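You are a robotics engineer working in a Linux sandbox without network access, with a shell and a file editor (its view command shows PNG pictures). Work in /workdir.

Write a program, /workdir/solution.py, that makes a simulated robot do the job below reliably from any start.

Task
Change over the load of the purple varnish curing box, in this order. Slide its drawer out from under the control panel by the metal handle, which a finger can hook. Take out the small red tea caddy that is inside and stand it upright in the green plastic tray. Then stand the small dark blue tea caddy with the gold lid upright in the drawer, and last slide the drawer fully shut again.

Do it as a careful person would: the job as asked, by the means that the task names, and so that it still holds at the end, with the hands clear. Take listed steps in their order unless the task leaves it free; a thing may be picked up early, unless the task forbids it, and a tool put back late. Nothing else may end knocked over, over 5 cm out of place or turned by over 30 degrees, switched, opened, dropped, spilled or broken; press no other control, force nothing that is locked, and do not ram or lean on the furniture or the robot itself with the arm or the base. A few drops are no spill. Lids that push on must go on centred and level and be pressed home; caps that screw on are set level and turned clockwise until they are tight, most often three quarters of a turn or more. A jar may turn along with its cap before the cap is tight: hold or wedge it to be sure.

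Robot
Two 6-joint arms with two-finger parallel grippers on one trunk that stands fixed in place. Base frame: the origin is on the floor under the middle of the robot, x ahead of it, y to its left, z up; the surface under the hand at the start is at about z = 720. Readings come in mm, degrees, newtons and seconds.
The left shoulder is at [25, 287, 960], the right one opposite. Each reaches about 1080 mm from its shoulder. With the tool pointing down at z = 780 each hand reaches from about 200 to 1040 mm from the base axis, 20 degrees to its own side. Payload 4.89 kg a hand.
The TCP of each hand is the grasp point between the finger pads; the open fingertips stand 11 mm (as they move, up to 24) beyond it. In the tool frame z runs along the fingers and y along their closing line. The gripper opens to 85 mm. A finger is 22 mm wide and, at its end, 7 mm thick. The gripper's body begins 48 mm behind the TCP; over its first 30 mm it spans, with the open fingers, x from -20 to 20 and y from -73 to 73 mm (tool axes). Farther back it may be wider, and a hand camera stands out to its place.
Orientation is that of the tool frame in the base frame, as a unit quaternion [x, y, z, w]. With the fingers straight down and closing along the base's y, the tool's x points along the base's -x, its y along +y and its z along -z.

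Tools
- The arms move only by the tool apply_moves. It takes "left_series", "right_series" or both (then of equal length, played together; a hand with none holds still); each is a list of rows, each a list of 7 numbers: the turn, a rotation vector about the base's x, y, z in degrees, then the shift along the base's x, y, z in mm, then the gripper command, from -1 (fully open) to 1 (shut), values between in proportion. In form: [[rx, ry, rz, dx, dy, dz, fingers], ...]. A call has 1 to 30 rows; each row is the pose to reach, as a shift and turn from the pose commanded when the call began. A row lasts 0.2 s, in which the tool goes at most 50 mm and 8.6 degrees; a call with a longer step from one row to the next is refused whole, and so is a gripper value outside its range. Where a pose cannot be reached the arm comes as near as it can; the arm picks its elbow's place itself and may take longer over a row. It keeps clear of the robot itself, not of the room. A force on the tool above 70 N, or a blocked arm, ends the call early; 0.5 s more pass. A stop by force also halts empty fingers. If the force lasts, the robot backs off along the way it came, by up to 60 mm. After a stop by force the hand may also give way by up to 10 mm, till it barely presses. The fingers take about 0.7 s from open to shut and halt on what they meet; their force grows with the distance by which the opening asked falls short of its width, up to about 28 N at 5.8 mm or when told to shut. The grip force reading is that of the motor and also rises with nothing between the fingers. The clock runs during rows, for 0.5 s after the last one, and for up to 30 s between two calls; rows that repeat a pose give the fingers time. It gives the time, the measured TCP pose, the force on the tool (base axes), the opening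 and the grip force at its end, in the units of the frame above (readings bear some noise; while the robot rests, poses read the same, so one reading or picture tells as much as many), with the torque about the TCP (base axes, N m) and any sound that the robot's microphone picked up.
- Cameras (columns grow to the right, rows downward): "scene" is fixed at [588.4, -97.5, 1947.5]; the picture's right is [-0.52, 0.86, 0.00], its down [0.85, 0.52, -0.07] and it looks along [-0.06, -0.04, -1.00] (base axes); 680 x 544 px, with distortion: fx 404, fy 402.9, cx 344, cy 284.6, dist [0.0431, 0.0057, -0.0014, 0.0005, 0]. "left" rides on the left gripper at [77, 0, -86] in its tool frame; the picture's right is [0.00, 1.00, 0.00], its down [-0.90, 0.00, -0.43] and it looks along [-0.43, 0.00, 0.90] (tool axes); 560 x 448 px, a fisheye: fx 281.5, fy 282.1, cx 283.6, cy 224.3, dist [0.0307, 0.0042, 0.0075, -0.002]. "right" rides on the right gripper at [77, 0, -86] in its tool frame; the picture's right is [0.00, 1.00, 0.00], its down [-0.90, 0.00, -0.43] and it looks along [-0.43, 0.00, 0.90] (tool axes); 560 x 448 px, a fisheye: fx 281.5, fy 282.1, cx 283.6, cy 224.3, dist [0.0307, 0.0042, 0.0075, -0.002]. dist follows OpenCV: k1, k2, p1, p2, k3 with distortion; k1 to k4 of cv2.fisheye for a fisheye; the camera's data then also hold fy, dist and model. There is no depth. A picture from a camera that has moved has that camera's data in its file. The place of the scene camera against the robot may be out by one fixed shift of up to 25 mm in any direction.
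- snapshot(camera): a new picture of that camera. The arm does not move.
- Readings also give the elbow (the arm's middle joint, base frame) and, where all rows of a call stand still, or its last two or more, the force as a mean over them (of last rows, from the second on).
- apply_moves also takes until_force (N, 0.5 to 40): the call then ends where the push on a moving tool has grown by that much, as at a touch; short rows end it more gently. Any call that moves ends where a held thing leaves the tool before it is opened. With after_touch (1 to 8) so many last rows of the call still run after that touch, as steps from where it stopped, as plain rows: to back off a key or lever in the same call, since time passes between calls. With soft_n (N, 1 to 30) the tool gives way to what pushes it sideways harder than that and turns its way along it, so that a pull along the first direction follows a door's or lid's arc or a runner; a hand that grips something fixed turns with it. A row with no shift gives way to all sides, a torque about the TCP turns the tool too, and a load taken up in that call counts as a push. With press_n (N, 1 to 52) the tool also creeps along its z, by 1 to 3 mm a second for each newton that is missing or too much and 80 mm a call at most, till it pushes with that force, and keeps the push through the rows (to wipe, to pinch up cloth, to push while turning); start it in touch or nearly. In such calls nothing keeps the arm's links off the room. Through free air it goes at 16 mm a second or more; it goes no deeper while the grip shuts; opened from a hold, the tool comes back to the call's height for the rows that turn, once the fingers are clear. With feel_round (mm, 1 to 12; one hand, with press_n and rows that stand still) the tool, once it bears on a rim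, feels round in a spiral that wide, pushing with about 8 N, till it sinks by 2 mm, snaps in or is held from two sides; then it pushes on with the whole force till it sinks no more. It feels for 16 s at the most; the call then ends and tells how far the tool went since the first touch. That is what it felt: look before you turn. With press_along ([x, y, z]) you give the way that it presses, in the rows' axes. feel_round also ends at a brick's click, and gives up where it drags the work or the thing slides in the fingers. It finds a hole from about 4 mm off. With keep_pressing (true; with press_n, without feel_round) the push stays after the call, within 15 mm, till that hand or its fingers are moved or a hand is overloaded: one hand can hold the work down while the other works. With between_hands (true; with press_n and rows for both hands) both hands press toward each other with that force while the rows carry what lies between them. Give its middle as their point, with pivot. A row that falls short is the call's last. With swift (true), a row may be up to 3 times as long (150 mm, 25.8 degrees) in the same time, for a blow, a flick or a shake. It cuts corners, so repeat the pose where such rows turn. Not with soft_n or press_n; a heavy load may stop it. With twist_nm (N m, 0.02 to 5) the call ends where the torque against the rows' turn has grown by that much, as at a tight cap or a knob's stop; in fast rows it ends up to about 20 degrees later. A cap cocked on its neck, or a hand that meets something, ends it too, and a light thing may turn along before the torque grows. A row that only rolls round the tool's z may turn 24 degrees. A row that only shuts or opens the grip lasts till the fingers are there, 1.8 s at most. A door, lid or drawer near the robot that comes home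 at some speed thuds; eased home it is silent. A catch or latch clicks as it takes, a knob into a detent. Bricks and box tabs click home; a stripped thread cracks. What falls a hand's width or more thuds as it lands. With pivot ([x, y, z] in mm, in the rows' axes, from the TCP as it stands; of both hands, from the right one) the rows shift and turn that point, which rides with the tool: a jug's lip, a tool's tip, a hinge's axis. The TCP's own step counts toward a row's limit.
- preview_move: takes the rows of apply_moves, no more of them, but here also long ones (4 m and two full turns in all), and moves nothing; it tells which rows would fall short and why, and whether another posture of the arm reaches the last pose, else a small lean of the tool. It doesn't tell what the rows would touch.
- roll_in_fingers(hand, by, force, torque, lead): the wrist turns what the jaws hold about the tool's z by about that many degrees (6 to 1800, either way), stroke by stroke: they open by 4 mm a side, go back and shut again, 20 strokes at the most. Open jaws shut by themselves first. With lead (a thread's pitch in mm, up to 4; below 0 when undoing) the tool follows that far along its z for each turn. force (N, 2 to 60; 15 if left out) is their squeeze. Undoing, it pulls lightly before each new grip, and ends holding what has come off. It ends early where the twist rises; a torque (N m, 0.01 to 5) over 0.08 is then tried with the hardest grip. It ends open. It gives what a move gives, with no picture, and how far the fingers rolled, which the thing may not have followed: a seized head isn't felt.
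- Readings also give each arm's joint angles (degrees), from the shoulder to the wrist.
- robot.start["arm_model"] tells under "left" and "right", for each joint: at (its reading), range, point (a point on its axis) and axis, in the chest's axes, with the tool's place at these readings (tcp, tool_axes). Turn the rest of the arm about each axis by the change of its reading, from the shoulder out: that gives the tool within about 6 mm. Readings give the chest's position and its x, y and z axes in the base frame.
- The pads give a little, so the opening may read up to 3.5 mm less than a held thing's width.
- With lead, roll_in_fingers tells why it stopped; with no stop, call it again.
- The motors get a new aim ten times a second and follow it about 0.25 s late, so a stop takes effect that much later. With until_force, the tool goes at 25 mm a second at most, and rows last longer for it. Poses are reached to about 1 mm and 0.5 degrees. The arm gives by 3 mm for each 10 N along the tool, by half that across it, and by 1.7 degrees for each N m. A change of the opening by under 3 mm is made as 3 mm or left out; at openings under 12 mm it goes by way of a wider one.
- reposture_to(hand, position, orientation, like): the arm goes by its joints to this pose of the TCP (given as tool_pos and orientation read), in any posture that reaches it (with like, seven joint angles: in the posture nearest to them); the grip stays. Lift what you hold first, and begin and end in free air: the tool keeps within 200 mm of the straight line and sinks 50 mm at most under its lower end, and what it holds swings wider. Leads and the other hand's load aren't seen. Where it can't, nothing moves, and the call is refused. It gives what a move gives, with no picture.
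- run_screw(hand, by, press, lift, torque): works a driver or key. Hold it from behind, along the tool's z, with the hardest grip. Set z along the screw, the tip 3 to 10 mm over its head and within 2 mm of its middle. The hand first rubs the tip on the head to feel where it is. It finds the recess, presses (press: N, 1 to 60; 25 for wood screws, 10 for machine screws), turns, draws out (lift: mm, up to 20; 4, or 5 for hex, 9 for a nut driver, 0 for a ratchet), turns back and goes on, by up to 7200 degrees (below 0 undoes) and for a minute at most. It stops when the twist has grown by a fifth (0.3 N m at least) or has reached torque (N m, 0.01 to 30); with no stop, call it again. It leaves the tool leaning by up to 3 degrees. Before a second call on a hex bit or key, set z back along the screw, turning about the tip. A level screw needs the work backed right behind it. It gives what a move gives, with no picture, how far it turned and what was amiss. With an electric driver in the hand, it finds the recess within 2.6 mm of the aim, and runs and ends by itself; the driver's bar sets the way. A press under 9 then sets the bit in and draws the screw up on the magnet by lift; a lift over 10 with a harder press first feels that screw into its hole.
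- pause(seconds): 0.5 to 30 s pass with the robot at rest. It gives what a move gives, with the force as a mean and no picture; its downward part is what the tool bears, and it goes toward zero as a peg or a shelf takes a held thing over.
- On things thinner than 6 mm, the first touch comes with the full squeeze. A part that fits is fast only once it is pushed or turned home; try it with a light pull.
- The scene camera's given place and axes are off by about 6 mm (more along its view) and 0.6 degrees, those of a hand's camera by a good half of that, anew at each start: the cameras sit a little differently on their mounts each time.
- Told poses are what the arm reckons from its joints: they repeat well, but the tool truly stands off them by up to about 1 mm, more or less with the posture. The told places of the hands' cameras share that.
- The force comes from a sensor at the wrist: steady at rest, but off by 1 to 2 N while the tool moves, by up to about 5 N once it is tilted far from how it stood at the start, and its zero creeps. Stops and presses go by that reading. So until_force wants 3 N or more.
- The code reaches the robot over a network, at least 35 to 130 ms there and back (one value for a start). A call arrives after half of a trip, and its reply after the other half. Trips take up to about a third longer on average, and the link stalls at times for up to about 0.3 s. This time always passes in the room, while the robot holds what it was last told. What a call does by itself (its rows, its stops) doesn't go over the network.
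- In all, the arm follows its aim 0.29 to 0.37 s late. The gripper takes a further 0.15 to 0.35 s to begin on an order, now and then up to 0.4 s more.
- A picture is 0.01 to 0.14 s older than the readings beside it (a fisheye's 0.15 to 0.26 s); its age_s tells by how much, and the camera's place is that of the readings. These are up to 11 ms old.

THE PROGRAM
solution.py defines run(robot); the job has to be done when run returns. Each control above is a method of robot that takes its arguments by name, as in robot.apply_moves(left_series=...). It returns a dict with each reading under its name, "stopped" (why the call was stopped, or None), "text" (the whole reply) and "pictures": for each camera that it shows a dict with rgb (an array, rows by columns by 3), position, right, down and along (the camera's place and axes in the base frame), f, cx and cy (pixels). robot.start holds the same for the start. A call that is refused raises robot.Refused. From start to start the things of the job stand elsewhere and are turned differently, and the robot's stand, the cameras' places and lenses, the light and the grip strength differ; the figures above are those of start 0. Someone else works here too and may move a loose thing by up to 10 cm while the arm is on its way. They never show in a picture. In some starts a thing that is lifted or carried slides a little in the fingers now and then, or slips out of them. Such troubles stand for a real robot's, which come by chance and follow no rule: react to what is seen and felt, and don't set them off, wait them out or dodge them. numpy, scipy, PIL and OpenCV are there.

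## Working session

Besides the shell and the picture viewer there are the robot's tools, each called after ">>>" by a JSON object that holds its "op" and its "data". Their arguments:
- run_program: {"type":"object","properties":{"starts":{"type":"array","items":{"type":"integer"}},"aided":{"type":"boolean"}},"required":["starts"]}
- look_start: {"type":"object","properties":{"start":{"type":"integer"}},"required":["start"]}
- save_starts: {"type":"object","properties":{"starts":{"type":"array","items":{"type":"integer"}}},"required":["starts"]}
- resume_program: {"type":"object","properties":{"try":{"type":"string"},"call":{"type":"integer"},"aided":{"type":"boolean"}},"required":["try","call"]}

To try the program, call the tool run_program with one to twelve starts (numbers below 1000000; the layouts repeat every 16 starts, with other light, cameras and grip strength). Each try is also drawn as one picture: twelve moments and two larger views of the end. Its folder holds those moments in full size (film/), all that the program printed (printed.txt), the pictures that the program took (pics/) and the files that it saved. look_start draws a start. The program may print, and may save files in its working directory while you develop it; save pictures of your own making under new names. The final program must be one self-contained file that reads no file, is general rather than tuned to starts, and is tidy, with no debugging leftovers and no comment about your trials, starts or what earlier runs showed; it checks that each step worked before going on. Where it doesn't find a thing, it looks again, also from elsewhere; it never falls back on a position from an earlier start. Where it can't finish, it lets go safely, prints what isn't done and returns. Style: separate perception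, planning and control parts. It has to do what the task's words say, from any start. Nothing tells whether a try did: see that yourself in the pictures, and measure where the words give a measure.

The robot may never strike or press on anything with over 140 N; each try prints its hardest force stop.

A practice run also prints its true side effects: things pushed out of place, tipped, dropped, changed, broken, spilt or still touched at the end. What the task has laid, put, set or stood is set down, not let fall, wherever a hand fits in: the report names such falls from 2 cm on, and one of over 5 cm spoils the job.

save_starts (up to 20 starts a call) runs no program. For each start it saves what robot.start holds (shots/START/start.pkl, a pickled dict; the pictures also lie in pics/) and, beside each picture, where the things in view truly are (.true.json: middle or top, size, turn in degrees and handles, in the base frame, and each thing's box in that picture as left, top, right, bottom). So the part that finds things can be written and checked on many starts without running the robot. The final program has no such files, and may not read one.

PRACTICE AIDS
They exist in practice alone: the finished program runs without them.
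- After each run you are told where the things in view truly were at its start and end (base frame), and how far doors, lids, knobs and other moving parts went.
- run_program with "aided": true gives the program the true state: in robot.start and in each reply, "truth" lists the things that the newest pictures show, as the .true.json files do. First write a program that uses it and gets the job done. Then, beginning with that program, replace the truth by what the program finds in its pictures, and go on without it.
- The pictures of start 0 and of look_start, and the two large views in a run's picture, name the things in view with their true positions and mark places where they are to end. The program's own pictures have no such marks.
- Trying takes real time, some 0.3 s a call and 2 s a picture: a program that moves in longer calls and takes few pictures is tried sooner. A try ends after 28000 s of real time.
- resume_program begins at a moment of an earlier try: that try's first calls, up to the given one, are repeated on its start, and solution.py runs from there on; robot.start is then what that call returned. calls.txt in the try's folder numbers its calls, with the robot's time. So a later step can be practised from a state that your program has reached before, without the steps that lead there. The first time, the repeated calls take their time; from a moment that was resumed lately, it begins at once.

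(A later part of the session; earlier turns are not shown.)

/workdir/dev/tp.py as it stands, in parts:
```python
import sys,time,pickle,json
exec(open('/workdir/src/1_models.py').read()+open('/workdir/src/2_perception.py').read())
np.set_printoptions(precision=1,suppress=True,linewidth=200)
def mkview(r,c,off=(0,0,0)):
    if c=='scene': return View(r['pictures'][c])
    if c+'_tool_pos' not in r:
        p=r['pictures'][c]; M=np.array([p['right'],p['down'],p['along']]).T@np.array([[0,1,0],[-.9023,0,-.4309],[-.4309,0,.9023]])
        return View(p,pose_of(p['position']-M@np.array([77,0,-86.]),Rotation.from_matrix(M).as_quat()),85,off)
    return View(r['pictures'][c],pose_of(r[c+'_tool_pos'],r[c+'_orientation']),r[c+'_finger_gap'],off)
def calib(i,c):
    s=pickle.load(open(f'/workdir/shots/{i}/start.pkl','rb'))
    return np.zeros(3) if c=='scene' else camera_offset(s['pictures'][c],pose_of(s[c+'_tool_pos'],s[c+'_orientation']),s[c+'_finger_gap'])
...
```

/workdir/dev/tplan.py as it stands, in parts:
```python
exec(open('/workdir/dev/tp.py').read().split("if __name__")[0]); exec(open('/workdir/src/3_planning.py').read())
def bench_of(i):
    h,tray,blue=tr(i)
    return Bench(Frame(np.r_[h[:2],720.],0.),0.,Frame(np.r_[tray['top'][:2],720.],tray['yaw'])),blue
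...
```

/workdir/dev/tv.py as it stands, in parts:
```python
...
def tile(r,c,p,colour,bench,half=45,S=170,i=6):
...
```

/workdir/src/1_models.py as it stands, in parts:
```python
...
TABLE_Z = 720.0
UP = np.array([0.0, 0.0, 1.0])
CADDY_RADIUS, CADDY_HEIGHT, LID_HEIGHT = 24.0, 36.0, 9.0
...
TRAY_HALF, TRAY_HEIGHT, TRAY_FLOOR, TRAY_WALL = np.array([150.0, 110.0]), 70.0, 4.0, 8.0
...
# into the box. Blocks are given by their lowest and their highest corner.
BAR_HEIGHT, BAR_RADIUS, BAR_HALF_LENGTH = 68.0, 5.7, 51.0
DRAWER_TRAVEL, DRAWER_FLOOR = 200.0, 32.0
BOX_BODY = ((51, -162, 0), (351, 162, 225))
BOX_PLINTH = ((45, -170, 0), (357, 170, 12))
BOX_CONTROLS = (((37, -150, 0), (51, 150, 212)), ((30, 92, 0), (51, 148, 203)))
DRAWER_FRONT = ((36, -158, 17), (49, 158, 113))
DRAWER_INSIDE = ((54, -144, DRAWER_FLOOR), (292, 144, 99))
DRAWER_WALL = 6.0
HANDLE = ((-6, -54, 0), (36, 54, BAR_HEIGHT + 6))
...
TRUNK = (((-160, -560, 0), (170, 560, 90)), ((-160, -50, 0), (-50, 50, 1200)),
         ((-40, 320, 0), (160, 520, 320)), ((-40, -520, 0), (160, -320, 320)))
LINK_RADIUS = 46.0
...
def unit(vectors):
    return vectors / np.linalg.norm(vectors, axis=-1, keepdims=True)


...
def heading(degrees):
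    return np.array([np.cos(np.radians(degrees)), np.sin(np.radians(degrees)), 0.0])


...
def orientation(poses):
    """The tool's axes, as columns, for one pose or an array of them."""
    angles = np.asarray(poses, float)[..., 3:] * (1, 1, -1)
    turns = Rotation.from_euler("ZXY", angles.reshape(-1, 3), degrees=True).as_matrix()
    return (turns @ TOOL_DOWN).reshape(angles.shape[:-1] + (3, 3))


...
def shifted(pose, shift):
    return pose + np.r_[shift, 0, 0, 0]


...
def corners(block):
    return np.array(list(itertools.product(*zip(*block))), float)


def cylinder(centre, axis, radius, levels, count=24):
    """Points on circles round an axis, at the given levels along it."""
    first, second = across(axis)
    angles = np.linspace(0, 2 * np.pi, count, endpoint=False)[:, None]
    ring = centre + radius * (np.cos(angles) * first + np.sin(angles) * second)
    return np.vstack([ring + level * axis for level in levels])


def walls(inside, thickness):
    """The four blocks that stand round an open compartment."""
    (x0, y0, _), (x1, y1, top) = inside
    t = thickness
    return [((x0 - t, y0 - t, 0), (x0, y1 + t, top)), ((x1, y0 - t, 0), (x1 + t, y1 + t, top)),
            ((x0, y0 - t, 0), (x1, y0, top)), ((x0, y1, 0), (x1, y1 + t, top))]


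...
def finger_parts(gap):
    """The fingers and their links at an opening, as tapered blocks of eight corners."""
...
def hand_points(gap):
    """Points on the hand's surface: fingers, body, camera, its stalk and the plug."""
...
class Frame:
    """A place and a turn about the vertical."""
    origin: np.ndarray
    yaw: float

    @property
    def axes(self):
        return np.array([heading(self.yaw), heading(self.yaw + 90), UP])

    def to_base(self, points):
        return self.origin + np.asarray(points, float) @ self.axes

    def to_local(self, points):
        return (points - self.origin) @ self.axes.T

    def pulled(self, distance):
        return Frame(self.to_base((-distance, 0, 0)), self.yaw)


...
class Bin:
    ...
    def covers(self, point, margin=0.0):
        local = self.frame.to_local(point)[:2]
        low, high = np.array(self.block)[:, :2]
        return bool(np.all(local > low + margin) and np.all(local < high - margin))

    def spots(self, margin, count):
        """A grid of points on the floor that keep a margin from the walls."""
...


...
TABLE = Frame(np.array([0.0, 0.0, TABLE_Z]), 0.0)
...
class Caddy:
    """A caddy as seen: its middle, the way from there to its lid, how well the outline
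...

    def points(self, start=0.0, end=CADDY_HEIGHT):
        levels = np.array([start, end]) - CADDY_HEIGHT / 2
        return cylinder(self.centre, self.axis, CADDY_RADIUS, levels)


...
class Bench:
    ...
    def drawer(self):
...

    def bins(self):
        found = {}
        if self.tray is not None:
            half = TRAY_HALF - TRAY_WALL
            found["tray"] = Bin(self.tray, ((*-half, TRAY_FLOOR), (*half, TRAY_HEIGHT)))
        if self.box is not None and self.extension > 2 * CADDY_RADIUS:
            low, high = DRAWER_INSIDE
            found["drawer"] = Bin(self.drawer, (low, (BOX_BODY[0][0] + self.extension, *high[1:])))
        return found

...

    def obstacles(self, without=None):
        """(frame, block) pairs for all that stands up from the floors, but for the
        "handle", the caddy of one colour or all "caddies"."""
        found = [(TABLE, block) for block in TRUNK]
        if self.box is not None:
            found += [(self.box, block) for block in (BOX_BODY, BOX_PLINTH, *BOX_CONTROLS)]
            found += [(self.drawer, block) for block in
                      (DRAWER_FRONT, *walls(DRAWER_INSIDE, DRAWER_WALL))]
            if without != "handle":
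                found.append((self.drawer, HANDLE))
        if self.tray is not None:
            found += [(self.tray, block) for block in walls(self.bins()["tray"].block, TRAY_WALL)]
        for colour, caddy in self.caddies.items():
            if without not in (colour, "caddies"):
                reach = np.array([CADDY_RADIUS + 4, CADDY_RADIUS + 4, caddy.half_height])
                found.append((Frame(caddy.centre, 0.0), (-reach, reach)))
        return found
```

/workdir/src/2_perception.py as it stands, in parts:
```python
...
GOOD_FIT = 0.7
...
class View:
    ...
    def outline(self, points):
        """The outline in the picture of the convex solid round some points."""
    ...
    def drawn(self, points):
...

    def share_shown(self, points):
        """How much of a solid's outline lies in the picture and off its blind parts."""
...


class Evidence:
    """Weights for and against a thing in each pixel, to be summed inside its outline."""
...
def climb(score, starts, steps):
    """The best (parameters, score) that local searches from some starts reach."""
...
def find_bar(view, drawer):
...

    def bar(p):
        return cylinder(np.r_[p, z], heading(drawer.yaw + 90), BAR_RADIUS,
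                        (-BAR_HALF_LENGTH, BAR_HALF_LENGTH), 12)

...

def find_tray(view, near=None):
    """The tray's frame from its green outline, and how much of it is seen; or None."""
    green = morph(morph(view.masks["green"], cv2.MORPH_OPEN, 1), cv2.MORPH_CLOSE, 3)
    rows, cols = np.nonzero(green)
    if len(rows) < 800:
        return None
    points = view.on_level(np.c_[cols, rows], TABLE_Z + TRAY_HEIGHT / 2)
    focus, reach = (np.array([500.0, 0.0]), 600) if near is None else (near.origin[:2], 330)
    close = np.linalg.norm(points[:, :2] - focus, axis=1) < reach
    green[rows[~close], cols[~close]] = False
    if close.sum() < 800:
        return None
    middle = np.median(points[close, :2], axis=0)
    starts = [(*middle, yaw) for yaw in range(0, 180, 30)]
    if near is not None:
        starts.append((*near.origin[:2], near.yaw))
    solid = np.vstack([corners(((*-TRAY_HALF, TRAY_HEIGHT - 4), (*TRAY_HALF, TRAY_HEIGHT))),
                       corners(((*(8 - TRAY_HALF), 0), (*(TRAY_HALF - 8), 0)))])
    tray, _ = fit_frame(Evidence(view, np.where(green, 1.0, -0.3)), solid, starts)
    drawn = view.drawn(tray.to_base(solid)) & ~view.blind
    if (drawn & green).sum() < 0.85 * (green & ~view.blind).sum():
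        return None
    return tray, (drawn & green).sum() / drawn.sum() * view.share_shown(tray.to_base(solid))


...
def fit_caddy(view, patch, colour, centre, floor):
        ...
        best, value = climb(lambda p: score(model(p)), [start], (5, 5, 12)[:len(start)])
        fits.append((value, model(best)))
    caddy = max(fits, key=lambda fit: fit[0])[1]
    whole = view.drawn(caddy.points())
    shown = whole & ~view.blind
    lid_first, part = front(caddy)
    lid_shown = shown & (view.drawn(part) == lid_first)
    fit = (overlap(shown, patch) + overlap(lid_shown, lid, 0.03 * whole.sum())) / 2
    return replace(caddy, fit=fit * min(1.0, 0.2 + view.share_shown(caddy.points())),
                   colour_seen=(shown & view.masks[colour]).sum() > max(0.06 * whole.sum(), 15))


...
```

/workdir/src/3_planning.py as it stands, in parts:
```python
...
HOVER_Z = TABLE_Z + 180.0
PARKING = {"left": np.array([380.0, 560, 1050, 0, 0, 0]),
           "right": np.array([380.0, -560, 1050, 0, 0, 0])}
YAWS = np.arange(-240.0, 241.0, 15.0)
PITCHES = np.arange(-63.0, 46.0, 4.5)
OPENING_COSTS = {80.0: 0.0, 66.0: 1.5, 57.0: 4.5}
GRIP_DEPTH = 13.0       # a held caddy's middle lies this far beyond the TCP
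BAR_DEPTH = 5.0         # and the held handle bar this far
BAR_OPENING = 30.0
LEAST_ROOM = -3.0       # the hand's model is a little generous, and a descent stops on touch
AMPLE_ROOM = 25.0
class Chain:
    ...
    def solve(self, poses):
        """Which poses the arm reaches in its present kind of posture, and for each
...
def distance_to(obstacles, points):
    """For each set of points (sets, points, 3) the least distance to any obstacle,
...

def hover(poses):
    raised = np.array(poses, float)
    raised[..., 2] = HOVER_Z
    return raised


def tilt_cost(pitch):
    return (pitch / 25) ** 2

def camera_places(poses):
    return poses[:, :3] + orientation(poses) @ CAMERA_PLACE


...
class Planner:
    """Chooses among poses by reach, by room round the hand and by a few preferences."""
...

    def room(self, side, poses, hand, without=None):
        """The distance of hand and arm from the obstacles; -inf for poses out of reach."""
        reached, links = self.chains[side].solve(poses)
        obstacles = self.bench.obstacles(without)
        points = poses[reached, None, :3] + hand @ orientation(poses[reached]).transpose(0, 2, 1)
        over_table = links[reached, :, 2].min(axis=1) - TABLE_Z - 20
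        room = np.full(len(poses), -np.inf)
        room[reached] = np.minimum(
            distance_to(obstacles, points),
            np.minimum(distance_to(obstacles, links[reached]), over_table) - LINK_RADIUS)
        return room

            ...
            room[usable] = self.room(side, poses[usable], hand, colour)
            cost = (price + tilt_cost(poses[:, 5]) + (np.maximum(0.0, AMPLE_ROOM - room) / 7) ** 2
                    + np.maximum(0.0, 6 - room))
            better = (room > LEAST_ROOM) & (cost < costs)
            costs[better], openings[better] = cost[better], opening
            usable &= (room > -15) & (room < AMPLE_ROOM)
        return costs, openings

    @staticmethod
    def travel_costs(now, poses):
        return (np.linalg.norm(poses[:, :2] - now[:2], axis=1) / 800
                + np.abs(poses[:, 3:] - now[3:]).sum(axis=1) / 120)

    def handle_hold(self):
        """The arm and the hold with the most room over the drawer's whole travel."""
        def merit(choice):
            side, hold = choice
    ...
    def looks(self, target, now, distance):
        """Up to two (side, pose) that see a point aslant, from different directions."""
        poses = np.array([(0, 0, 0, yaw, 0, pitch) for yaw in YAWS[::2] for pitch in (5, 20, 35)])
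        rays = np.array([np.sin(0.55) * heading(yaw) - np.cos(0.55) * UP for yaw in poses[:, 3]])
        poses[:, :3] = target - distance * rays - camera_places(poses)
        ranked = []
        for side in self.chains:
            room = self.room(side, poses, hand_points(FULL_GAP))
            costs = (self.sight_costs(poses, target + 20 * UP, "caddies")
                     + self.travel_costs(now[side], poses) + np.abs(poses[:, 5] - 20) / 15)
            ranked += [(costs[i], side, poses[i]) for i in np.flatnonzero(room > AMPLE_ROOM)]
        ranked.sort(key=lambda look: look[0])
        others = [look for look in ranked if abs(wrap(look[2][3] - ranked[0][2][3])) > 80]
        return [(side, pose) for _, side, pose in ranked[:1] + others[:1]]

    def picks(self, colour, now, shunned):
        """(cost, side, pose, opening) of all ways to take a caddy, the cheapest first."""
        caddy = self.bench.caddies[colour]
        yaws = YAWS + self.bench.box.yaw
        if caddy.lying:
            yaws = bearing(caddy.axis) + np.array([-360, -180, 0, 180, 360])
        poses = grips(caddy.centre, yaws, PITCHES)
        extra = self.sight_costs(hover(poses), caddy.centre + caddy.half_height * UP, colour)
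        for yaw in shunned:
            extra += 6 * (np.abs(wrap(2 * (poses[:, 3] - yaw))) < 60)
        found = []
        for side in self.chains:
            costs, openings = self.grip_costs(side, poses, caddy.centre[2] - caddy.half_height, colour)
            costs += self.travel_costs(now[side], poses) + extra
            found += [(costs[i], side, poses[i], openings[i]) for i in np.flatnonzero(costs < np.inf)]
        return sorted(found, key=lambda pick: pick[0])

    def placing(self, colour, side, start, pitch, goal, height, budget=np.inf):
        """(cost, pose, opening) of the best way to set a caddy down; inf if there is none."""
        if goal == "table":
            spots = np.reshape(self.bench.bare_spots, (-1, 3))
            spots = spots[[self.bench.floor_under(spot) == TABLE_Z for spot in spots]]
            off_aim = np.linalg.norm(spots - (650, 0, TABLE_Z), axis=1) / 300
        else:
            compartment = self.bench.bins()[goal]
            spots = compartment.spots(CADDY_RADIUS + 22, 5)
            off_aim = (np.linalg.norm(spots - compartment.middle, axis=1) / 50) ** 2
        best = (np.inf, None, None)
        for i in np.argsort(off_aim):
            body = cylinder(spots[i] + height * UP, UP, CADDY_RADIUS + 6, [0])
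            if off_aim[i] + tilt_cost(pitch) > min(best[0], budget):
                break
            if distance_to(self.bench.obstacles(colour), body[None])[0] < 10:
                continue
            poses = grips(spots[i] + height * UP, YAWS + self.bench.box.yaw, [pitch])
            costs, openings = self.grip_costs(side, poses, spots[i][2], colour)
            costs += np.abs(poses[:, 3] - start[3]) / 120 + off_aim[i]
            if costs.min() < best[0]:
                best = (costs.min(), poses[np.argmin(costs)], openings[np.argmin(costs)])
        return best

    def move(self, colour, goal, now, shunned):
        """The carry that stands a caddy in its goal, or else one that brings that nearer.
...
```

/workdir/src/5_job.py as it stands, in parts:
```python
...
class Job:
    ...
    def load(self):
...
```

```bash
cd /workdir && cat > dev/t5.py <<'E'
exec(open('/workdir/dev/tplan.py').read().split("if __name__=='__main__':\n  rng")[0])
for i in [int(a) for a in sys.argv[1:]] or (1,7):
 s=pickle.load(open(f'/workdir/shots/{i}/start.pkl','rb')); B,blue=bench_of(i); B.extension=200.; P=Planner(s,B); print(B.box.origin)
 for u in (78,90,120,160,200,210,220,227):
  row=[]; t0=time.time()
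  for v in (-119,-105,-82,0,82,105,119):
    B.caddies={'red':Caddy(B.drawer.to_base((u,v,50)),UP)}
    try:
        m=P.move('red','tray',PARKING,[])
        row.append('%s %4d %3d o%d r%2d %s'%(m.side[0],m.pick[3],m.pick[5],m.opening,P.room(m.side,m.pick[None],hand_points(m.opening),'red')[0],m.goal[:2]))
    except Setback: row.append(' '*21)
  print('%3d'%u,' | '.join(row),'%.1fs'%((time.time()-t0)/7))
E
python3 dev/t5.py 1 > /tmp/a & python3 dev/t5.py 7 > /tmp/b; wait; cat /tmp/a /tmp/b
```

```text
[989.  50. 720.]
 78 r  180   0 o80 r 6 tr | r  180   0 o80 r-1 tr | r  180   0 o57 r 1 tr | l -180   0 o80 r 9 tr | l    0  -9 o57 r 1 tr | l    0  -9 o80 r-1 tr | l    0  -9 o80 r 3 tr 1.2s
 90 r    0   0 o80 r 6 tr | r    0   0 o80 r-1 tr | r    0   4 o57 r 1 tr | l    0   0 o80 r20 tr | l    0  -4 o57 r 1 tr | l    0  -4 o80 r-1 tr | l    0  -4 o80 r 4 tr 1.0s
120 r    0   4 o80 r 4 tr | r  -90 -18 o57 r 3 tr | r  -30  13 o57 r 6 tr | l    0   9 o80 r18 tr | l   45   4 o66 r 6 tr | l   90   0 o57 r 5 tr | l   90   0 o57 r 5 tr 0.9s
160 l  105 -40 o80 r 5 tr | l  105 -40 o66 r17 tr | l  120 -27 o80 r19 tr | l  135 -22 o80 r24 tr | l -135 -27 o80 r16 tr | l -120 -31 o80 r 7 tr | l    0   9 o80 r 3 tr 0.9s
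200 r    0  22 o80 r 1 tr | r    0  27 o80 r-1 tr | l  -30  31 o66 r 6 tr | l -180 -40 o80 r20 tr | l   30  27 o66 r 6 tr | l    0  18 o80 r-1 tr | l    0  18 o80 r 1 tr 0.9s
210 r    0  27 o80 r 1 tr | r    0  27 o80 r-1 tr | r  165 -40 o66 r 4 tr | l    0  31 o80 r 7 tr | l   15  27 o57 r 5 tr | l    0  22 o80 r-1 tr | l    0  22 o80 r 1 tr 0.8s
220 r    0  31 o80 r 1 tr | r    0  31 o80 r-2 tr | r    0  36 o80 r-2 tr | l    0  31 o80 r 7 tr |                       |                       |                       0.7s
227                       |                       |                       |                       |                       |                       |                       0.3s
[889.   0. 720.]
 78 r    0  -9 o80 r 3 tr | r    0  -9 o80 r-1 tr | r   15 -18 o57 r 2 tr | l    0  -4 o80 r12 tr | l  -15 -18 o57 r 2 tr | l    0  -9 o80 r-1 tr | l    0  -9 o80 r 3 tr 1.7s
 90 r    0  -4 o80 r 4 tr | r    0  -4 o80 r-1 tr | r   30 -18 o57 r 4 tr | l    0  -4 o80 r24 tr | l  -30 -18 o57 r 4 tr | l    0  -4 o80 r-1 tr | l    0  -4 o80 r 4 tr 1.6s
120 r  -90   0 o57 r 5 tr | r   60 -22 o80 r 6 tr | r   45 -13 o66 r13 tr | l    0   0 o80 r30 tr | l  -45 -13 o66 r13 tr | l  -60 -22 o80 r 6 tr | l   90   0 o57 r 5 tr 1.5s
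160 r  -90   0 o66 r 9 tr | r  105 -22 o66 r15 tr | r  -60  13 o66 r18 tr | l    0   4 o80 r21 tr | l   60  13 o66 r18 tr | l -105 -31 o66 r15 tr | l   75  13 o66 r 3 tr 1.8s
200 r    0  13 o80 r 1 tr | r    0  13 o80 r-1 tr | r  -30  22 o66 r 6 tr | l    0  18 o80 r12 tr | l   30  22 o66 r 6 tr | l    0  18 o80 r-1 tr | l    0  18 o80 r 1 tr 1.1s
210 r    0  18 o80 r 1 tr | r    0  18 o80 r-1 tr | r  -15  27 o57 r 5 tr | l    0  27 o80 r13 tr | l   15  27 o57 r 5 tr | l    0  22 o80 r-1 tr | l    0  22 o80 r 1 tr 0.9s
220 r    0  22 o80 r 1 tr | r    0  22 o80 r-1 tr | r    0  22 o57 r 0 tr | l    0  27 o80 r 7 tr |                       |                       |                       0.6s
227                       |                       |                       |                       |                       |                       |                       0.3s
```

```bash
cd /workdir && cp -r src src_v1 && python3 - <<'E'
import pickle,cv2,numpy as np,glob
exec(open('/workdir/dev/tp.py').read().split("if __name__")[0])
ims=[]
for f,i,H in [('007_start0/v027_left',0,(989,50)),('007_start0/v032_right',0,(989,50)),('007_start14/v032_left',14,(939,50))]:
    c=f.split('_')[-1]; r=pickle.load(open('runs/'+f+'.pkl','rb')); v=mkview(r,c,calib(i,c))
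    a=cv2.resize(r['pictures'][c]['rgb'],None,fx=1.6,fy=1.6,interpolation=cv2.INTER_CUBIC)
    B=Frame(np.r_[H,720.],0.)
    for fr,b,col in [(B,((37,-150,147),(51,150,212)),(255,255,0)),(B,((30,92,147),(51,148,203)),(255,0,0)),(B,((51,-162,113),(51,162,225)),(0,255,0)),(B.pulled(200),((54,-144,99),(251,144,99)),(0,255,255))]:
        o=v.outline(fr.to_base(corners(b)))*1.6+.3
        cv2.polylines(a,[o.round().astype(np.int32)],True,col)
    ims.append(a)
cv2.imwrite('dev/v.png',np.vstack([np.hstack(ims[:2]),np.hstack([ims[2],ims[2]*0])])[:,:,::-1])
E
```

```text
(no output)
```

View /workdir/dev/v.png

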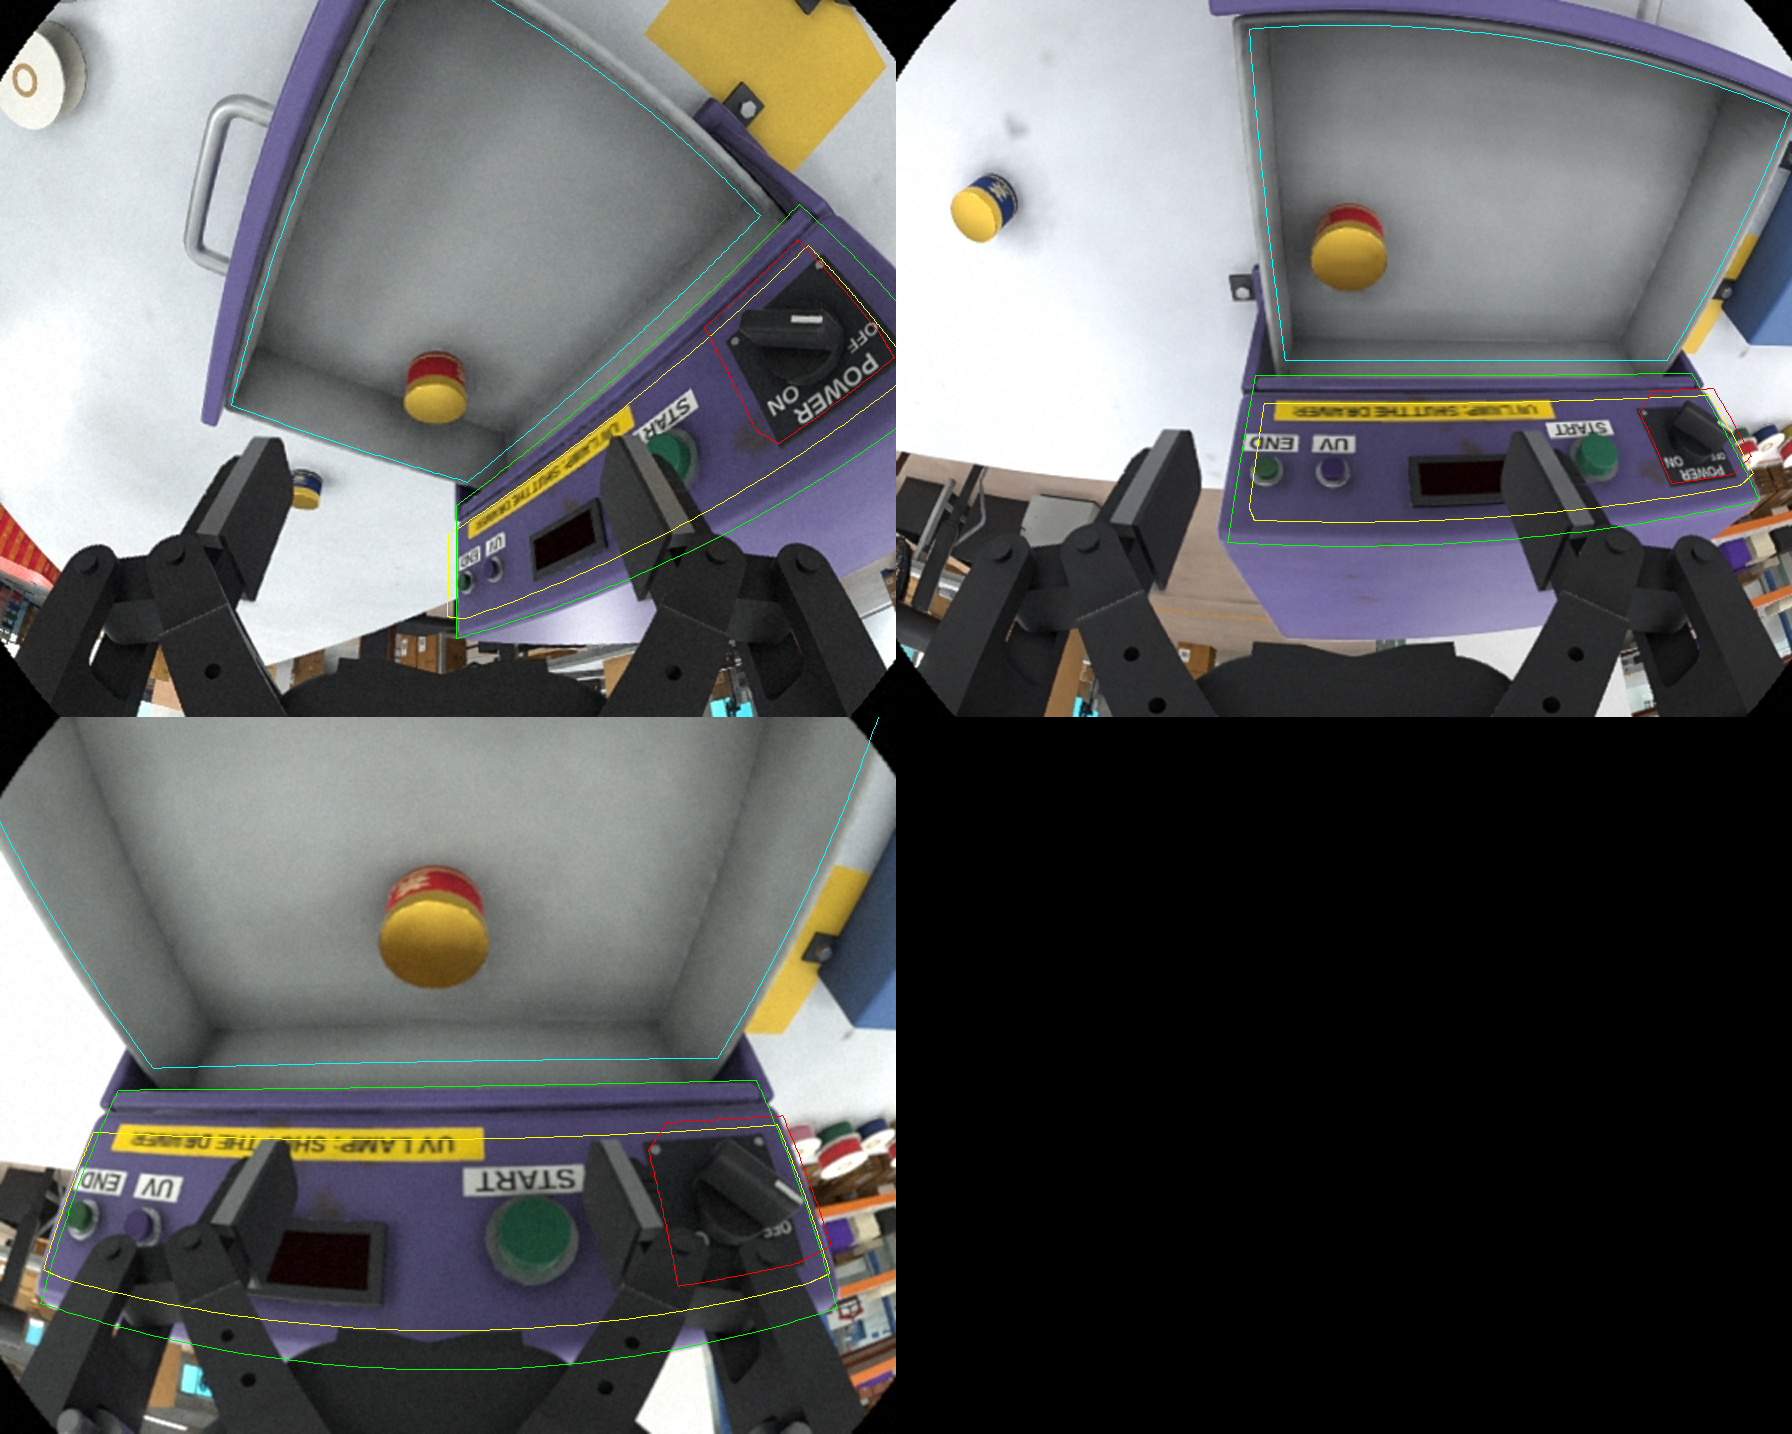

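```bash
cd /workdir && python3 - <<'E'
import re
def sub(f,a,b,n=1):
    s=open(f).read(); assert s.count(a)>=1,(f,a); assert n==0 or s.count(a)==n,(f,a,s.count(a)); open(f,'w').write(s.replace(a,b))
M='src/1_models.py'; P='src/2_perception.py'; L='src/3_planning.py'
sub(M,'''BAR_HEIGHT, BAR_RADIUS, BAR_HALF_LENGTH = 68.0, 5.7, 51.0
DRAWER_TRAVEL, DRAWER_FLOOR = 200.0, 32.0
BOX_BODY = ((51, -162, 0), (351, 162, 225))
BOX_PLINTH = ((45, -170, 0), (357, 170, 12))
BOX_CONTROLS = (((37, -150, 0), (51, 150, 212)), ((30, 92, 0), (51, 148, 203)))
''','''BAR_HEIGHT, BAR_RADIUS = 68.0, 5.7
BAR_BENDS = ((10, -50), (0, -42), (0, 42), (10, 50))
DRAWER_TRAVEL, DRAWER_FLOOR = 200.0, 32.0
BOX_FACE = 51.0
BOX_BODY = ((BOX_FACE, -162, 0), (351, 162, 225))
BOX_HOOD = ((BOX_FACE, -162, 108), BOX_BODY[1])
BOX_PLINTH = ((45, -170, 0), (357, 170, 12))
BOX_CONTROLS = (((37, -150, 160), (BOX_FACE, 150, 205)), ((30, 92, 147), (BOX_FACE, 148, 203)))
''')
sub(M,'''def walls(inside, thickness):
    """The four blocks that stand round an open compartment."""
    (x0, y0, _), (x1, y1, top) = inside
    t = thickness
    return''','''def walls(inside, thickness, from_within):
    """Blocks that stand for a compartment's walls. All beyond the walls counts as solid,
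    so that no grip lands on a wall or straddles it."""
    (x0, y0, _), (x1, y1, top) = inside
    t = 40.0 if from_within else thickness
    if not from_within:
        return [((x0 - t, y0 - t, 0), (x1 + t, y1 + t, top))]
    return''')
sub(M,"(low, (BOX_BODY[0][0] + self.extension, *high[1:]))","(low, (BOX_FACE + self.extension, *high[1:]))")
s=open(M).read(); i=s.index('    def obstacles(self, without=None):'); j=s.index('        for colour, caddy in self.caddies.items():')
s=s[:i]+'''    def obstacles(self, without=None, at=None):
        """(frame, block) pairs for all that is in the way of work at a point, but for
        the "handle", the caddy of one colour or all "caddies"."""
        bins = self.bins()
        within = [name for name in bins if at is not None and bins[name].covers(at)]
        found = [(TABLE, block) for block in TRUNK]
        if self.box is not None:
            body = BOX_HOOD if "drawer" in within else BOX_BODY
            found += [(self.box, block) for block in (body, BOX_PLINTH, *BOX_CONTROLS)]
            found += [(self.drawer, block) for block in
                      (DRAWER_FRONT, *walls(DRAWER_INSIDE, DRAWER_WALL, "drawer" in within))]
            if without != "handle":
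                found.append((self.drawer, HANDLE))
        if self.tray is not None:
            found += [(self.tray, block) for block in
                      walls(bins["tray"].block, TRAY_WALL, "tray" in within)]
'''+s[j:]
open(M,'w').write(s)

s=open(P).read(); i=s.index('    def bar(p):'); j=s.index('def find_tray')
s=s[:i]+'''    bends = np.array([(*bend, BAR_HEIGHT) for bend in BAR_BENDS])
    pieces = [cylinder(a, unit(b - a), BAR_RADIUS, (0, np.linalg.norm(b - a)), 12)
              for a, b in zip(bends, bends[1:])]
    evidence = Evidence(view, np.where(holes, 1.0, -1.0))

    def frame(p):
        return Frame(np.r_[p, drawer.origin[2]], drawer.yaw)

    best, score = climb(lambda p: sum(evidence.within(frame(p).to_base(piece)) for piece in pieces),
                        starts, (4, 6))
    area = sum(view.drawn(frame(best).to_base(piece)).sum() for piece in pieces)
    return frame(best) if score > GOOD_FIT * area else None


'''+s[j:]
open(P,'w').write(s)
sub(P,'''    return replace(caddy, fit=fit * min(1.0, 0.2 + view.share_shown(caddy.points())),
                   colour_seen=(shown & view.masks[colour]).sum() > max(0.06 * whole.sum(), 15))''','''    body = shown & ~lid_shown
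    return replace(caddy, fit=fit * min(1.0, 0.2 + view.share_shown(caddy.points())),
                   colour_seen=(body & view.masks[colour]).sum() > max(0.1 * body.sum(), 15))''')

sub(L,"YAWS = np.arange(-240.0, 241.0, 15.0)","YAWS = np.arange(-240.0, 241.0, 7.5)")
sub(L,"BAR_DEPTH = 5.0 ","RISE = 45.0             # lifts the fingertips from a grip to just over the caddy\nBAR_DEPTH = 5.0 ")
sub(L,'''def hover(poses):
    raised = np.array(poses, float)
    raised[..., 2] = HOVER_Z
    return raised


''','''def raised(poses):
    return shifted(poses, RISE * UP)


''')
s=open(L).read(); i=s.index('    def room(self, side'); j=s.index('    @staticmethod')
s=s[:i]+'''    def hover(self, poses):
        """Poses high over grips, drawn back from the controls on the box's face."""
        poses = np.array(poses, float)
        middles = poses[..., :3] + GRIP_DEPTH * orientation(poses)[..., 2]
        depth, aside, _ = self.bench.box.to_local(middles).T
        back = np.clip(depth + 70 - BOX_FACE, 0, 45) * (np.abs(aside) < BOX_BODY[1][1])
        poses[..., :3] -= np.multiply.outer(back, heading(self.bench.box.yaw))
        poses[..., 2] = HOVER_Z
        return poses

    def room(self, side, poses, hand, without=None, at=None):
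        """The distance of hand and arm from the obstacles; -inf for poses out of reach."""
        reached, links = self.chains[side].solve(poses)
        obstacles = self.bench.obstacles(without, at)
        over_table = links[reached, :, 2].min(axis=1) - TABLE_Z - 20
        room = np.full(len(poses), -np.inf)
        room[reached] = np.minimum(
            distance_to(obstacles, posed(hand, poses[reached])),
            np.minimum(distance_to(obstacles, links[reached]), over_table) - LINK_RADIUS)
        return room

    def sight_costs(self, poses, target, without):
        """A cost for obstacles near the camera's line of sight to a point."""
        line = np.linspace(camera_places(poses), np.tile(target, (len(poses), 1)), 30, axis=1)
        room = distance_to(self.bench.obstacles(without, target), line[:, :-3])
        return (np.maximum(0.0, 30 - room) / 15) ** 2 + 10 * (room < 5)

    def lane_room(self, side, poses, hand, colour, at):
        """The least room on the way from hovering down to each pose."""
        room = self.room(side, poses, hand, colour, at)
        obstacles = self.bench.obstacles(colour, at)
        for lane in np.linspace(raised(poses), self.hover(poses), 3):
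            clear = room > LEAST_ROOM
            room[clear] = np.minimum(room[clear], distance_to(obstacles, posed(hand, lane[clear])))
        return room

    def grip_costs(self, side, poses, foot, colour):
        """The cost of each grip on a caddy with its foot at a point, and the opening
        that goes with it."""
        shut = np.vstack(finger_parts(2 * CADDY_RADIUS))
        usable = self.chains[side].solve(self.hover(poses))[0]
        usable &= posed(shut, poses)[:, :, 2].min(axis=1) > foot[2] + 3
        costs, openings = np.full(len(poses), np.inf), np.zeros(len(poses))
        for opening, price in OPENING_COSTS.items():
            hand = np.vstack([hand_points(opening), shut])
            usable &= posed(hand, poses)[:, :, 2].min(axis=1) > foot[2] + 3
            room = np.full(len(poses), -np.inf)
            room[usable] = self.lane_room(side, poses[usable], hand, colour, foot)
            cost = (price + tilt_cost(poses[:, 5]) + (np.maximum(0.0, AMPLE_ROOM - room) / 7) ** 2
                    + np.maximum(0.0, 6 - room))
            better = (room > LEAST_ROOM) & (cost < costs)
            costs[better], openings[better] = cost[better], opening
            usable &= (room > -15) & (room < AMPLE_ROOM)
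        return costs, openings

'''+s[j:]
open(L,'w').write(s)
sub(L,"        usable &= posed(shut, poses)[:, :, 2].min(axis=1) > foot[2] + 3\n","")
sub(L,'''def camera_places(poses):
''','''def posed(points, poses):
    """Points given in the tool frame, in the base frame at each of some poses."""
    return poses[:, None, :3] + points @ orientation(poses).transpose(0, 2, 1)


def camera_places(poses):
''')
sub(L,"for yaw in YAWS[::2] for pitch","for yaw in YAWS[::4] for pitch")
sub(L,"self.sight_costs(hover(poses), caddy.centre + caddy.half_height * UP, colour)","self.sight_costs(self.hover(poses), caddy.centre + caddy.half_height * UP, colour)")
sub(L,"self.grip_costs(side, poses, caddy.centre[2] - caddy.half_height, colour)","self.grip_costs(side, poses, caddy.foot, colour)")
sub(L,"self.grip_costs(side, poses, spots[i][2], colour)","self.grip_costs(side, poses, spots[i], colour)")
sub(L,"distance_to(self.bench.obstacles(colour), body[None])","distance_to(self.bench.obstacles(colour, spots[i]), body[None])")
sub(M,'''    def points(self, start=0.0''','''    @property
    def foot(self):
        return self.centre - self.half_height * UP

    def points(self, start=0.0''')
E
sed -i "s/P.room(m.side,m.pick\[None\],hand_points(m.opening),'red')\[0\]/P.lane_room(m.side,m.pick[None],hand_points(m.opening),'red',B.caddies['red'].foot)[0]/; s/for v in (-119,-105,-82,0,82,105,119)/for v in (-119,-110,-102,-90,0,90,102,110,119)/; s/'%s %4d %3d o%d r%2d %s'/'%s%4d %3d o%d r%2d%s'/; s/m.goal\[:2\]/'' if m.goal=='tray' else '*'/; s/' '\*21/' '*17/" dev/t5.py
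python3 dev/t5.py 1 > /tmp/a & python3 dev/t5.py 7 > /tmp/b; wait; cat /tmp/a /tmp/b
```

```text
[989.  50. 720.]
 78                   |                   |                   |                   | l-180   0 o80 r 9 |                   |                   |                   |                   1.1s
 90                   |                   |                   |                   | l   0   0 o80 r20 |                   |                   |                   |                   1.1s
120 r -90 -13 o66 r-2 | r -90 -13 o57 r 4 | r -90 -18 o57 r 3 | r -82 -27 o66 r 3 | l   0   9 o80 r18 | l  60  -4 o57 r 6 | l  90   0 o57 r 5 | l  90   0 o57 r 5 | l  90   0 o57 r 5 1.7s
160 l 105 -40 o80 r 5 | l 105 -40 o80 r13 | l 112 -36 o80 r16 | l 127 -27 o80 r16 | l -52  18 o80 r19 | l-127 -27 o80 r16 | l-120 -31 o80 r10 | l-120 -27 o66 r 3 | l-120 -54 o57 r-2 1.9s
200                   | l 127 -40 o66 r 0 | l 127 -45 o66 r 6 | l 142 -40 o66 r12 | l -22  22 o80 r15 | l  37  36 o66 r10 | l  45  36 o57 r 6 | l  52  45 o66 r 1 |                   2.1s
210                   | l 127 -45 o66 r 0 | l 135 -45 o66 r 5 | l -37  36 o66 r 7 | l -15  27 o80 r14 | l  37  36 o66 r 7 | l  45  45 o66 r 5 | l  45  36 o57 r-1 |                   1.6s
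220                   |                   | l -37  45 o57 r 3 | l -30  40 o57 r 5 | l   0  31 o80 r14 | l  30  36 o57 r 5 | l  37  45 o57 r 3 | l  45  45 o57 r 0 |                   1.3s
227                   |                   | l -30  45 o57 r-1 | l -30  45 o66 r 1 | l   0  36 o80 r15 | l  22  40 o57 r 4 | l  37  45 o66 r 0 | l-142 -49 o57 r-2 |                   1.2s
[889.   0. 720.]
 78                   |                   |                   | r  22 -22 o57 r-1 | l   0  -4 o80 r12 | l -22 -22 o57 r-1 |                   |                   |                   1.7s
 90                   |                   |                   | r  30 -18 o57 r 1 | l   0  -4 o80 r24 | l -30 -18 o57 r 1 |                   |                   |                   1.9s
120 r -90   0 o57 r 5 | r  67 -22 o66 r 7 | r  60 -18 o66 r 8 | r  52 -18 o66 r13 | l   0   0 o80 r30 | l -52 -18 o66 r13 | l -60 -18 o66 r 8 | l -67 -22 o66 r 7 | l  90   0 o57 r 5 3.5s
160 r -90   0 o66 r 9 | r -75  13 o66 r11 | r -67  18 o66 r15 | r -60  18 o80 r15 | l   0   4 o80 r21 | l  60  18 o80 r15 | l  67  18 o66 r15 | l-105 -31 o80 r11 | l -97 -31 o66 r 7 3.6s
200 r 112 -58 o57 r 0 | r 120 -54 o57 r 6 | r 127 -45 o66 r 6 | r 142 -40 o66 r12 | l -22  22 o80 r15 | l  37  36 o66 r10 | l-127 -45 o66 r 6 | l-127 -36 o66 r 0 | l-112 -58 o57 r 0 4.2s
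210 r 120 -54 o57 r-2 | r 127 -49 o66 r 1 | r 135 -45 o66 r 5 | r -37  36 o66 r 7 | l -15  27 o80 r14 | l  37  36 o66 r 7 | l  45  45 o66 r 5 | l-127 -49 o66 r 1 | l-120 -54 o57 r-2 2.4s
220                   | r 135 -45 o57 r 0 | r -37  45 o57 r 3 | r -30  36 o57 r 5 | l   0  31 o80 r14 | l  30  36 o57 r 5 | l  37  45 o57 r 3 | l  45  45 o57 r 0 |                   2.4s
227                   | r 142 -49 o57 r-2 | r 142 -49 o66 r 0 | r -22  40 o57 r 4 | l   0  36 o80 r15 | l  22  40 o57 r 4 | l-142 -49 o66 r 0 | l-142 -49 o57 r-2 |                   2.0s
```

```bash
cd /workdir && grep -n "short by" runs/*/printed.txt | cut -c1-420; cat > /tmp/t.py <<'E'
exec(open('/workdir/dev/tplan.py').read().split("if __name__=='__main__':\n  rng")[0])
s=pickle.load(open('/workdir/shots/14/start.pkl','rb'))
print(s['arm_model']['left'])
r=pickle.load(open('/workdir/runs/007_start14/v102_left.pkl','rb')); print({k:v for k,v in r.items() if k not in('pictures','truth','text')})
E
python3 /tmp/t.py; grep -n "^10[01] \|^ *10[01]" runs/007_start14/calls.txt | cut -c1-300
```

```text
runs/004_start6/printed.txt:41:{'stopped': None, 'text': 'left hand would fall short: row 1 (row 1: joint 3 at its end (1 is at the shoulder); short by 101.0 mm and 0.0 degrees; no clear posture reaches the last pose from here)', 'left hand would fall short': 'row 1 (row 1: joint 3 at its end (1 is at the shoulder); short by 101.0 mm and 0.0 degrees; no clear posture reaches the last pose from here)', 'pictures': {}}
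runs/004_start6/printed.txt:43:{'stopped': None, 'text': 'left hand would fall short: row 1 (row 1: joint 6 at its end (1 is at the shoulder); short by 1.0 mm and 8.0 degrees; no clear posture reaches the last pose from here; it does with the tool turned by [15.0, -3.0, 0.0] degrees about the base axes)', 'left hand would fall short': 'row 1 (row 1: joint 6 at its end (1 is at the shoulder); short by 1.0 mm and 8.0 d
runs/007_start14/printed.txt:88:  #63 t147.8 r n20 [  -0.1    0.1  -90.3 -128.6  128.6   -0.2   -1. ] uf -> [ 346.1 -423.9 1040.3   16.8   -0.3   20.3] F [0.6, -0.4, -0.1] gap 85.2  ["right hand out of reach, approached as far as the arm can: row 15 (row 15: the arm would meet the robot's body; short by 8.0 mm and 4.0 degrees)"]
runs/007_start14/printed.txt:140:  #100 t260.1 l n12 [  -0.2   -0.1    0.2 -220.6 -137.5   95.7   -1. ] uf -> [ 352.   418.4 1027.9   -0.1    0.1   20. ] F [0.1, 0.4, -0.7] gap 85.2  ["left hand out of reach, approached as far as the arm can: row 10 (row 10: the arm would meet the robot's body; short by 19.0 mm and 0.0 degrees)"]
{'at': [14.73, 6.43, 0.0, 96.2, 102.63, 89.99, 14.73], 'range': [[-170.0, 170.0], [-95.0, 112.0], [0.0, 0.0], [2.0, 164.0], [-66.0, 273.0], [-170.0, 170.0], [-175.0, 175.0]], 'point': [[60.0, 420.0, 0.0], [24.9, 286.5, 0.0], [24.9, 286.5, 0.0], [104.2, 401.1, 422.3], [474.2, 303.9, 336.6], [441.9, 181.0, 336.6], [538.6, 155.6, 236.6]], 'axis': [[0.0, 0.0, -1.0], [0.2543, 0.9671, 0.0], [0.0, 0.0, 0.0], [0.2543, 0.9671, 0.0], [-0.2543, -0.9671, 0.0], [0.9671, -0.2543, -0.0001], [0.0002, 0.0002, 1.0]], 'slides': [False, False, False, False, False, False, False], 'tcp': [538.6, 155.6, 94.6], 'tool_axes': [[-1.0, 0.0001, 0.0002], [0.0001, 1.0, -0.0002], [-0.0002, -0.0002, -1.0]]}
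{'stopped': None, 'clock': 264.8, 'left_tool_pos': [450.2, 527.9, 1040.0], 'left_orientation': [0.696, 0.697, -0.123, 0.122], 'left_contact_force': [-0.1, -0.1, -0.7], 'left_ft_torque': [-0.04, -0.04, 0.02], 'left_finger_gap': 85.2, 'left_grasp_force': 0.0, 'left_joint angles': [-44.0, -8.9, 0.0, 111.9, 88.8, 75.8, -135.7], 'left_elbow': [18.0, 369.0, 1380.1], 'right_tool_pos': [379.7, -560.6, 1050.4], 'right_orientation': [0.0, 1.0, -0.001, 0.001], 'right_contact_force': [0.4, 0.1, -0.3], 'right_ft_torque': [-0.05, 0.07, 0.0], 'right_finger_gap': 85.2, 'right_grasp_force': 0.1, 'right_joint angles': [-46.3, -22.9, 0.0, 121.6, 98.8, 90.0, -46.3], 'right_elbow': [-49.0, -294.9, 1351.0], 'chest position': [0.1, 0.2, 959.9], 'chest axes': [[1.0, 0.0, 0.0], [0.0, 1.0, 0.0], [0.0, 0.0, 1.0]], 'arm_model': {'left': {'at': [14.73, 6.43, 0.0, 96.2, 102.63, 89.99, 14.73], 'range': [[-170.0, 170.0], [-95.0, 112.0], [0.0, 0.0], [2.0, 164.0], [-66.0, 273.0], [-170.0, 170.0], [-175.0, 175.0]], 'point': [[60.0, 420.0, 0.0], [24.9, 286.5, 0.0], [24.9, 286.5, 0.0], [104.2, 401.1, 422.3], [474.2, 303.9, 336.6], [441.9, 181.0, 336.6], [538.6, 155.6, 236.6]], 'axis': [[0.0, 0.0, -1.0], [0.2543, 0.9671, 0.0], [0.0, 0.0, 0.0], [0.2543, 0.9671, 0.0], [-0.2543, -0.9671, 0.0], [0.9671, -0.2543, -0.0001], [0.0002, 0.0002, 1.0]], 'slides': [False, False, False, False, False, False, False], 'tcp': [538.6, 155.6, 94.6], 'tool_axes': [[-1.0, 0.0001, 0.0002], [0.0001, 1.0, -0.0002], [-0.0002, -0.0002, -1.0]]}, 'right': {'at': [-1.36, 13.25, 0.0, 99.42, 112.62, 89.99, -1.32], 'range': [[-170.0, 170.0], [-95.0, 112.0], [0.0, 0.0], [2.0, 164.0], [-66.0, 273.0], [-170.0, 170.0], [-175.0, 175.0]], 'point': [[60.0, -420.0, 0.0], [63.3, -282.0, 0.0], [63.3, -282.0, 0.0], [157.5, -415.3, 413.7], [519.1, -423.9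, 262.6], [522.1, -296.9, 262.6], [622.0, -299.2, 162.5]], 'axis': [[0.0, 0.0, 1.0], [0.0237, 0.9997, 0.0], [0.0, 0.0, 0.0], [0.0237, 0.9997, 0.0], [-0.0237, -0.9997, 0.0], [-0.9997, 0.0237, 0.0009], [-0.0009, 0.0003, -1.0]], 'slides': [False, False, False, False, False, False, False], 'tcp': [621.9, -299.2, 20.5], 'tool_axes': [[-1.0, 0.0006, 0.0009], [0.0006, 1.0, 0.0003], [-0.0009, 0.0003, -1.0]]}}, "left joints allow a turn about the tool's z of": [40.0, -310.0], "right joints allow a turn about the tool's z of": [220.0, -130.0], 'left_mean force': [-0.27, 0.53, -0.54], 'right_mean force': [0.28, 0.36, -0.16], 'stopped in row 14 (left hand)': "the force on the tool changed by as much as was asked; the commanded pose now lies on the row's line, as far along as the tool got", 'right hand out of reach, approached as far as the arm can': "row 15 (row 15: the arm would meet the robot's body; short by 8.0 mm and 4.0 degrees)", 'left hand out of reach, approached as far as the arm can': "row 10 (row 10: the arm would meet the robot's body; short by 19.0 mm and 0.0 degrees)", 'taken': ''}
100:100 260.1 s apply_moves
101:101 264.8 s apply_moves
```

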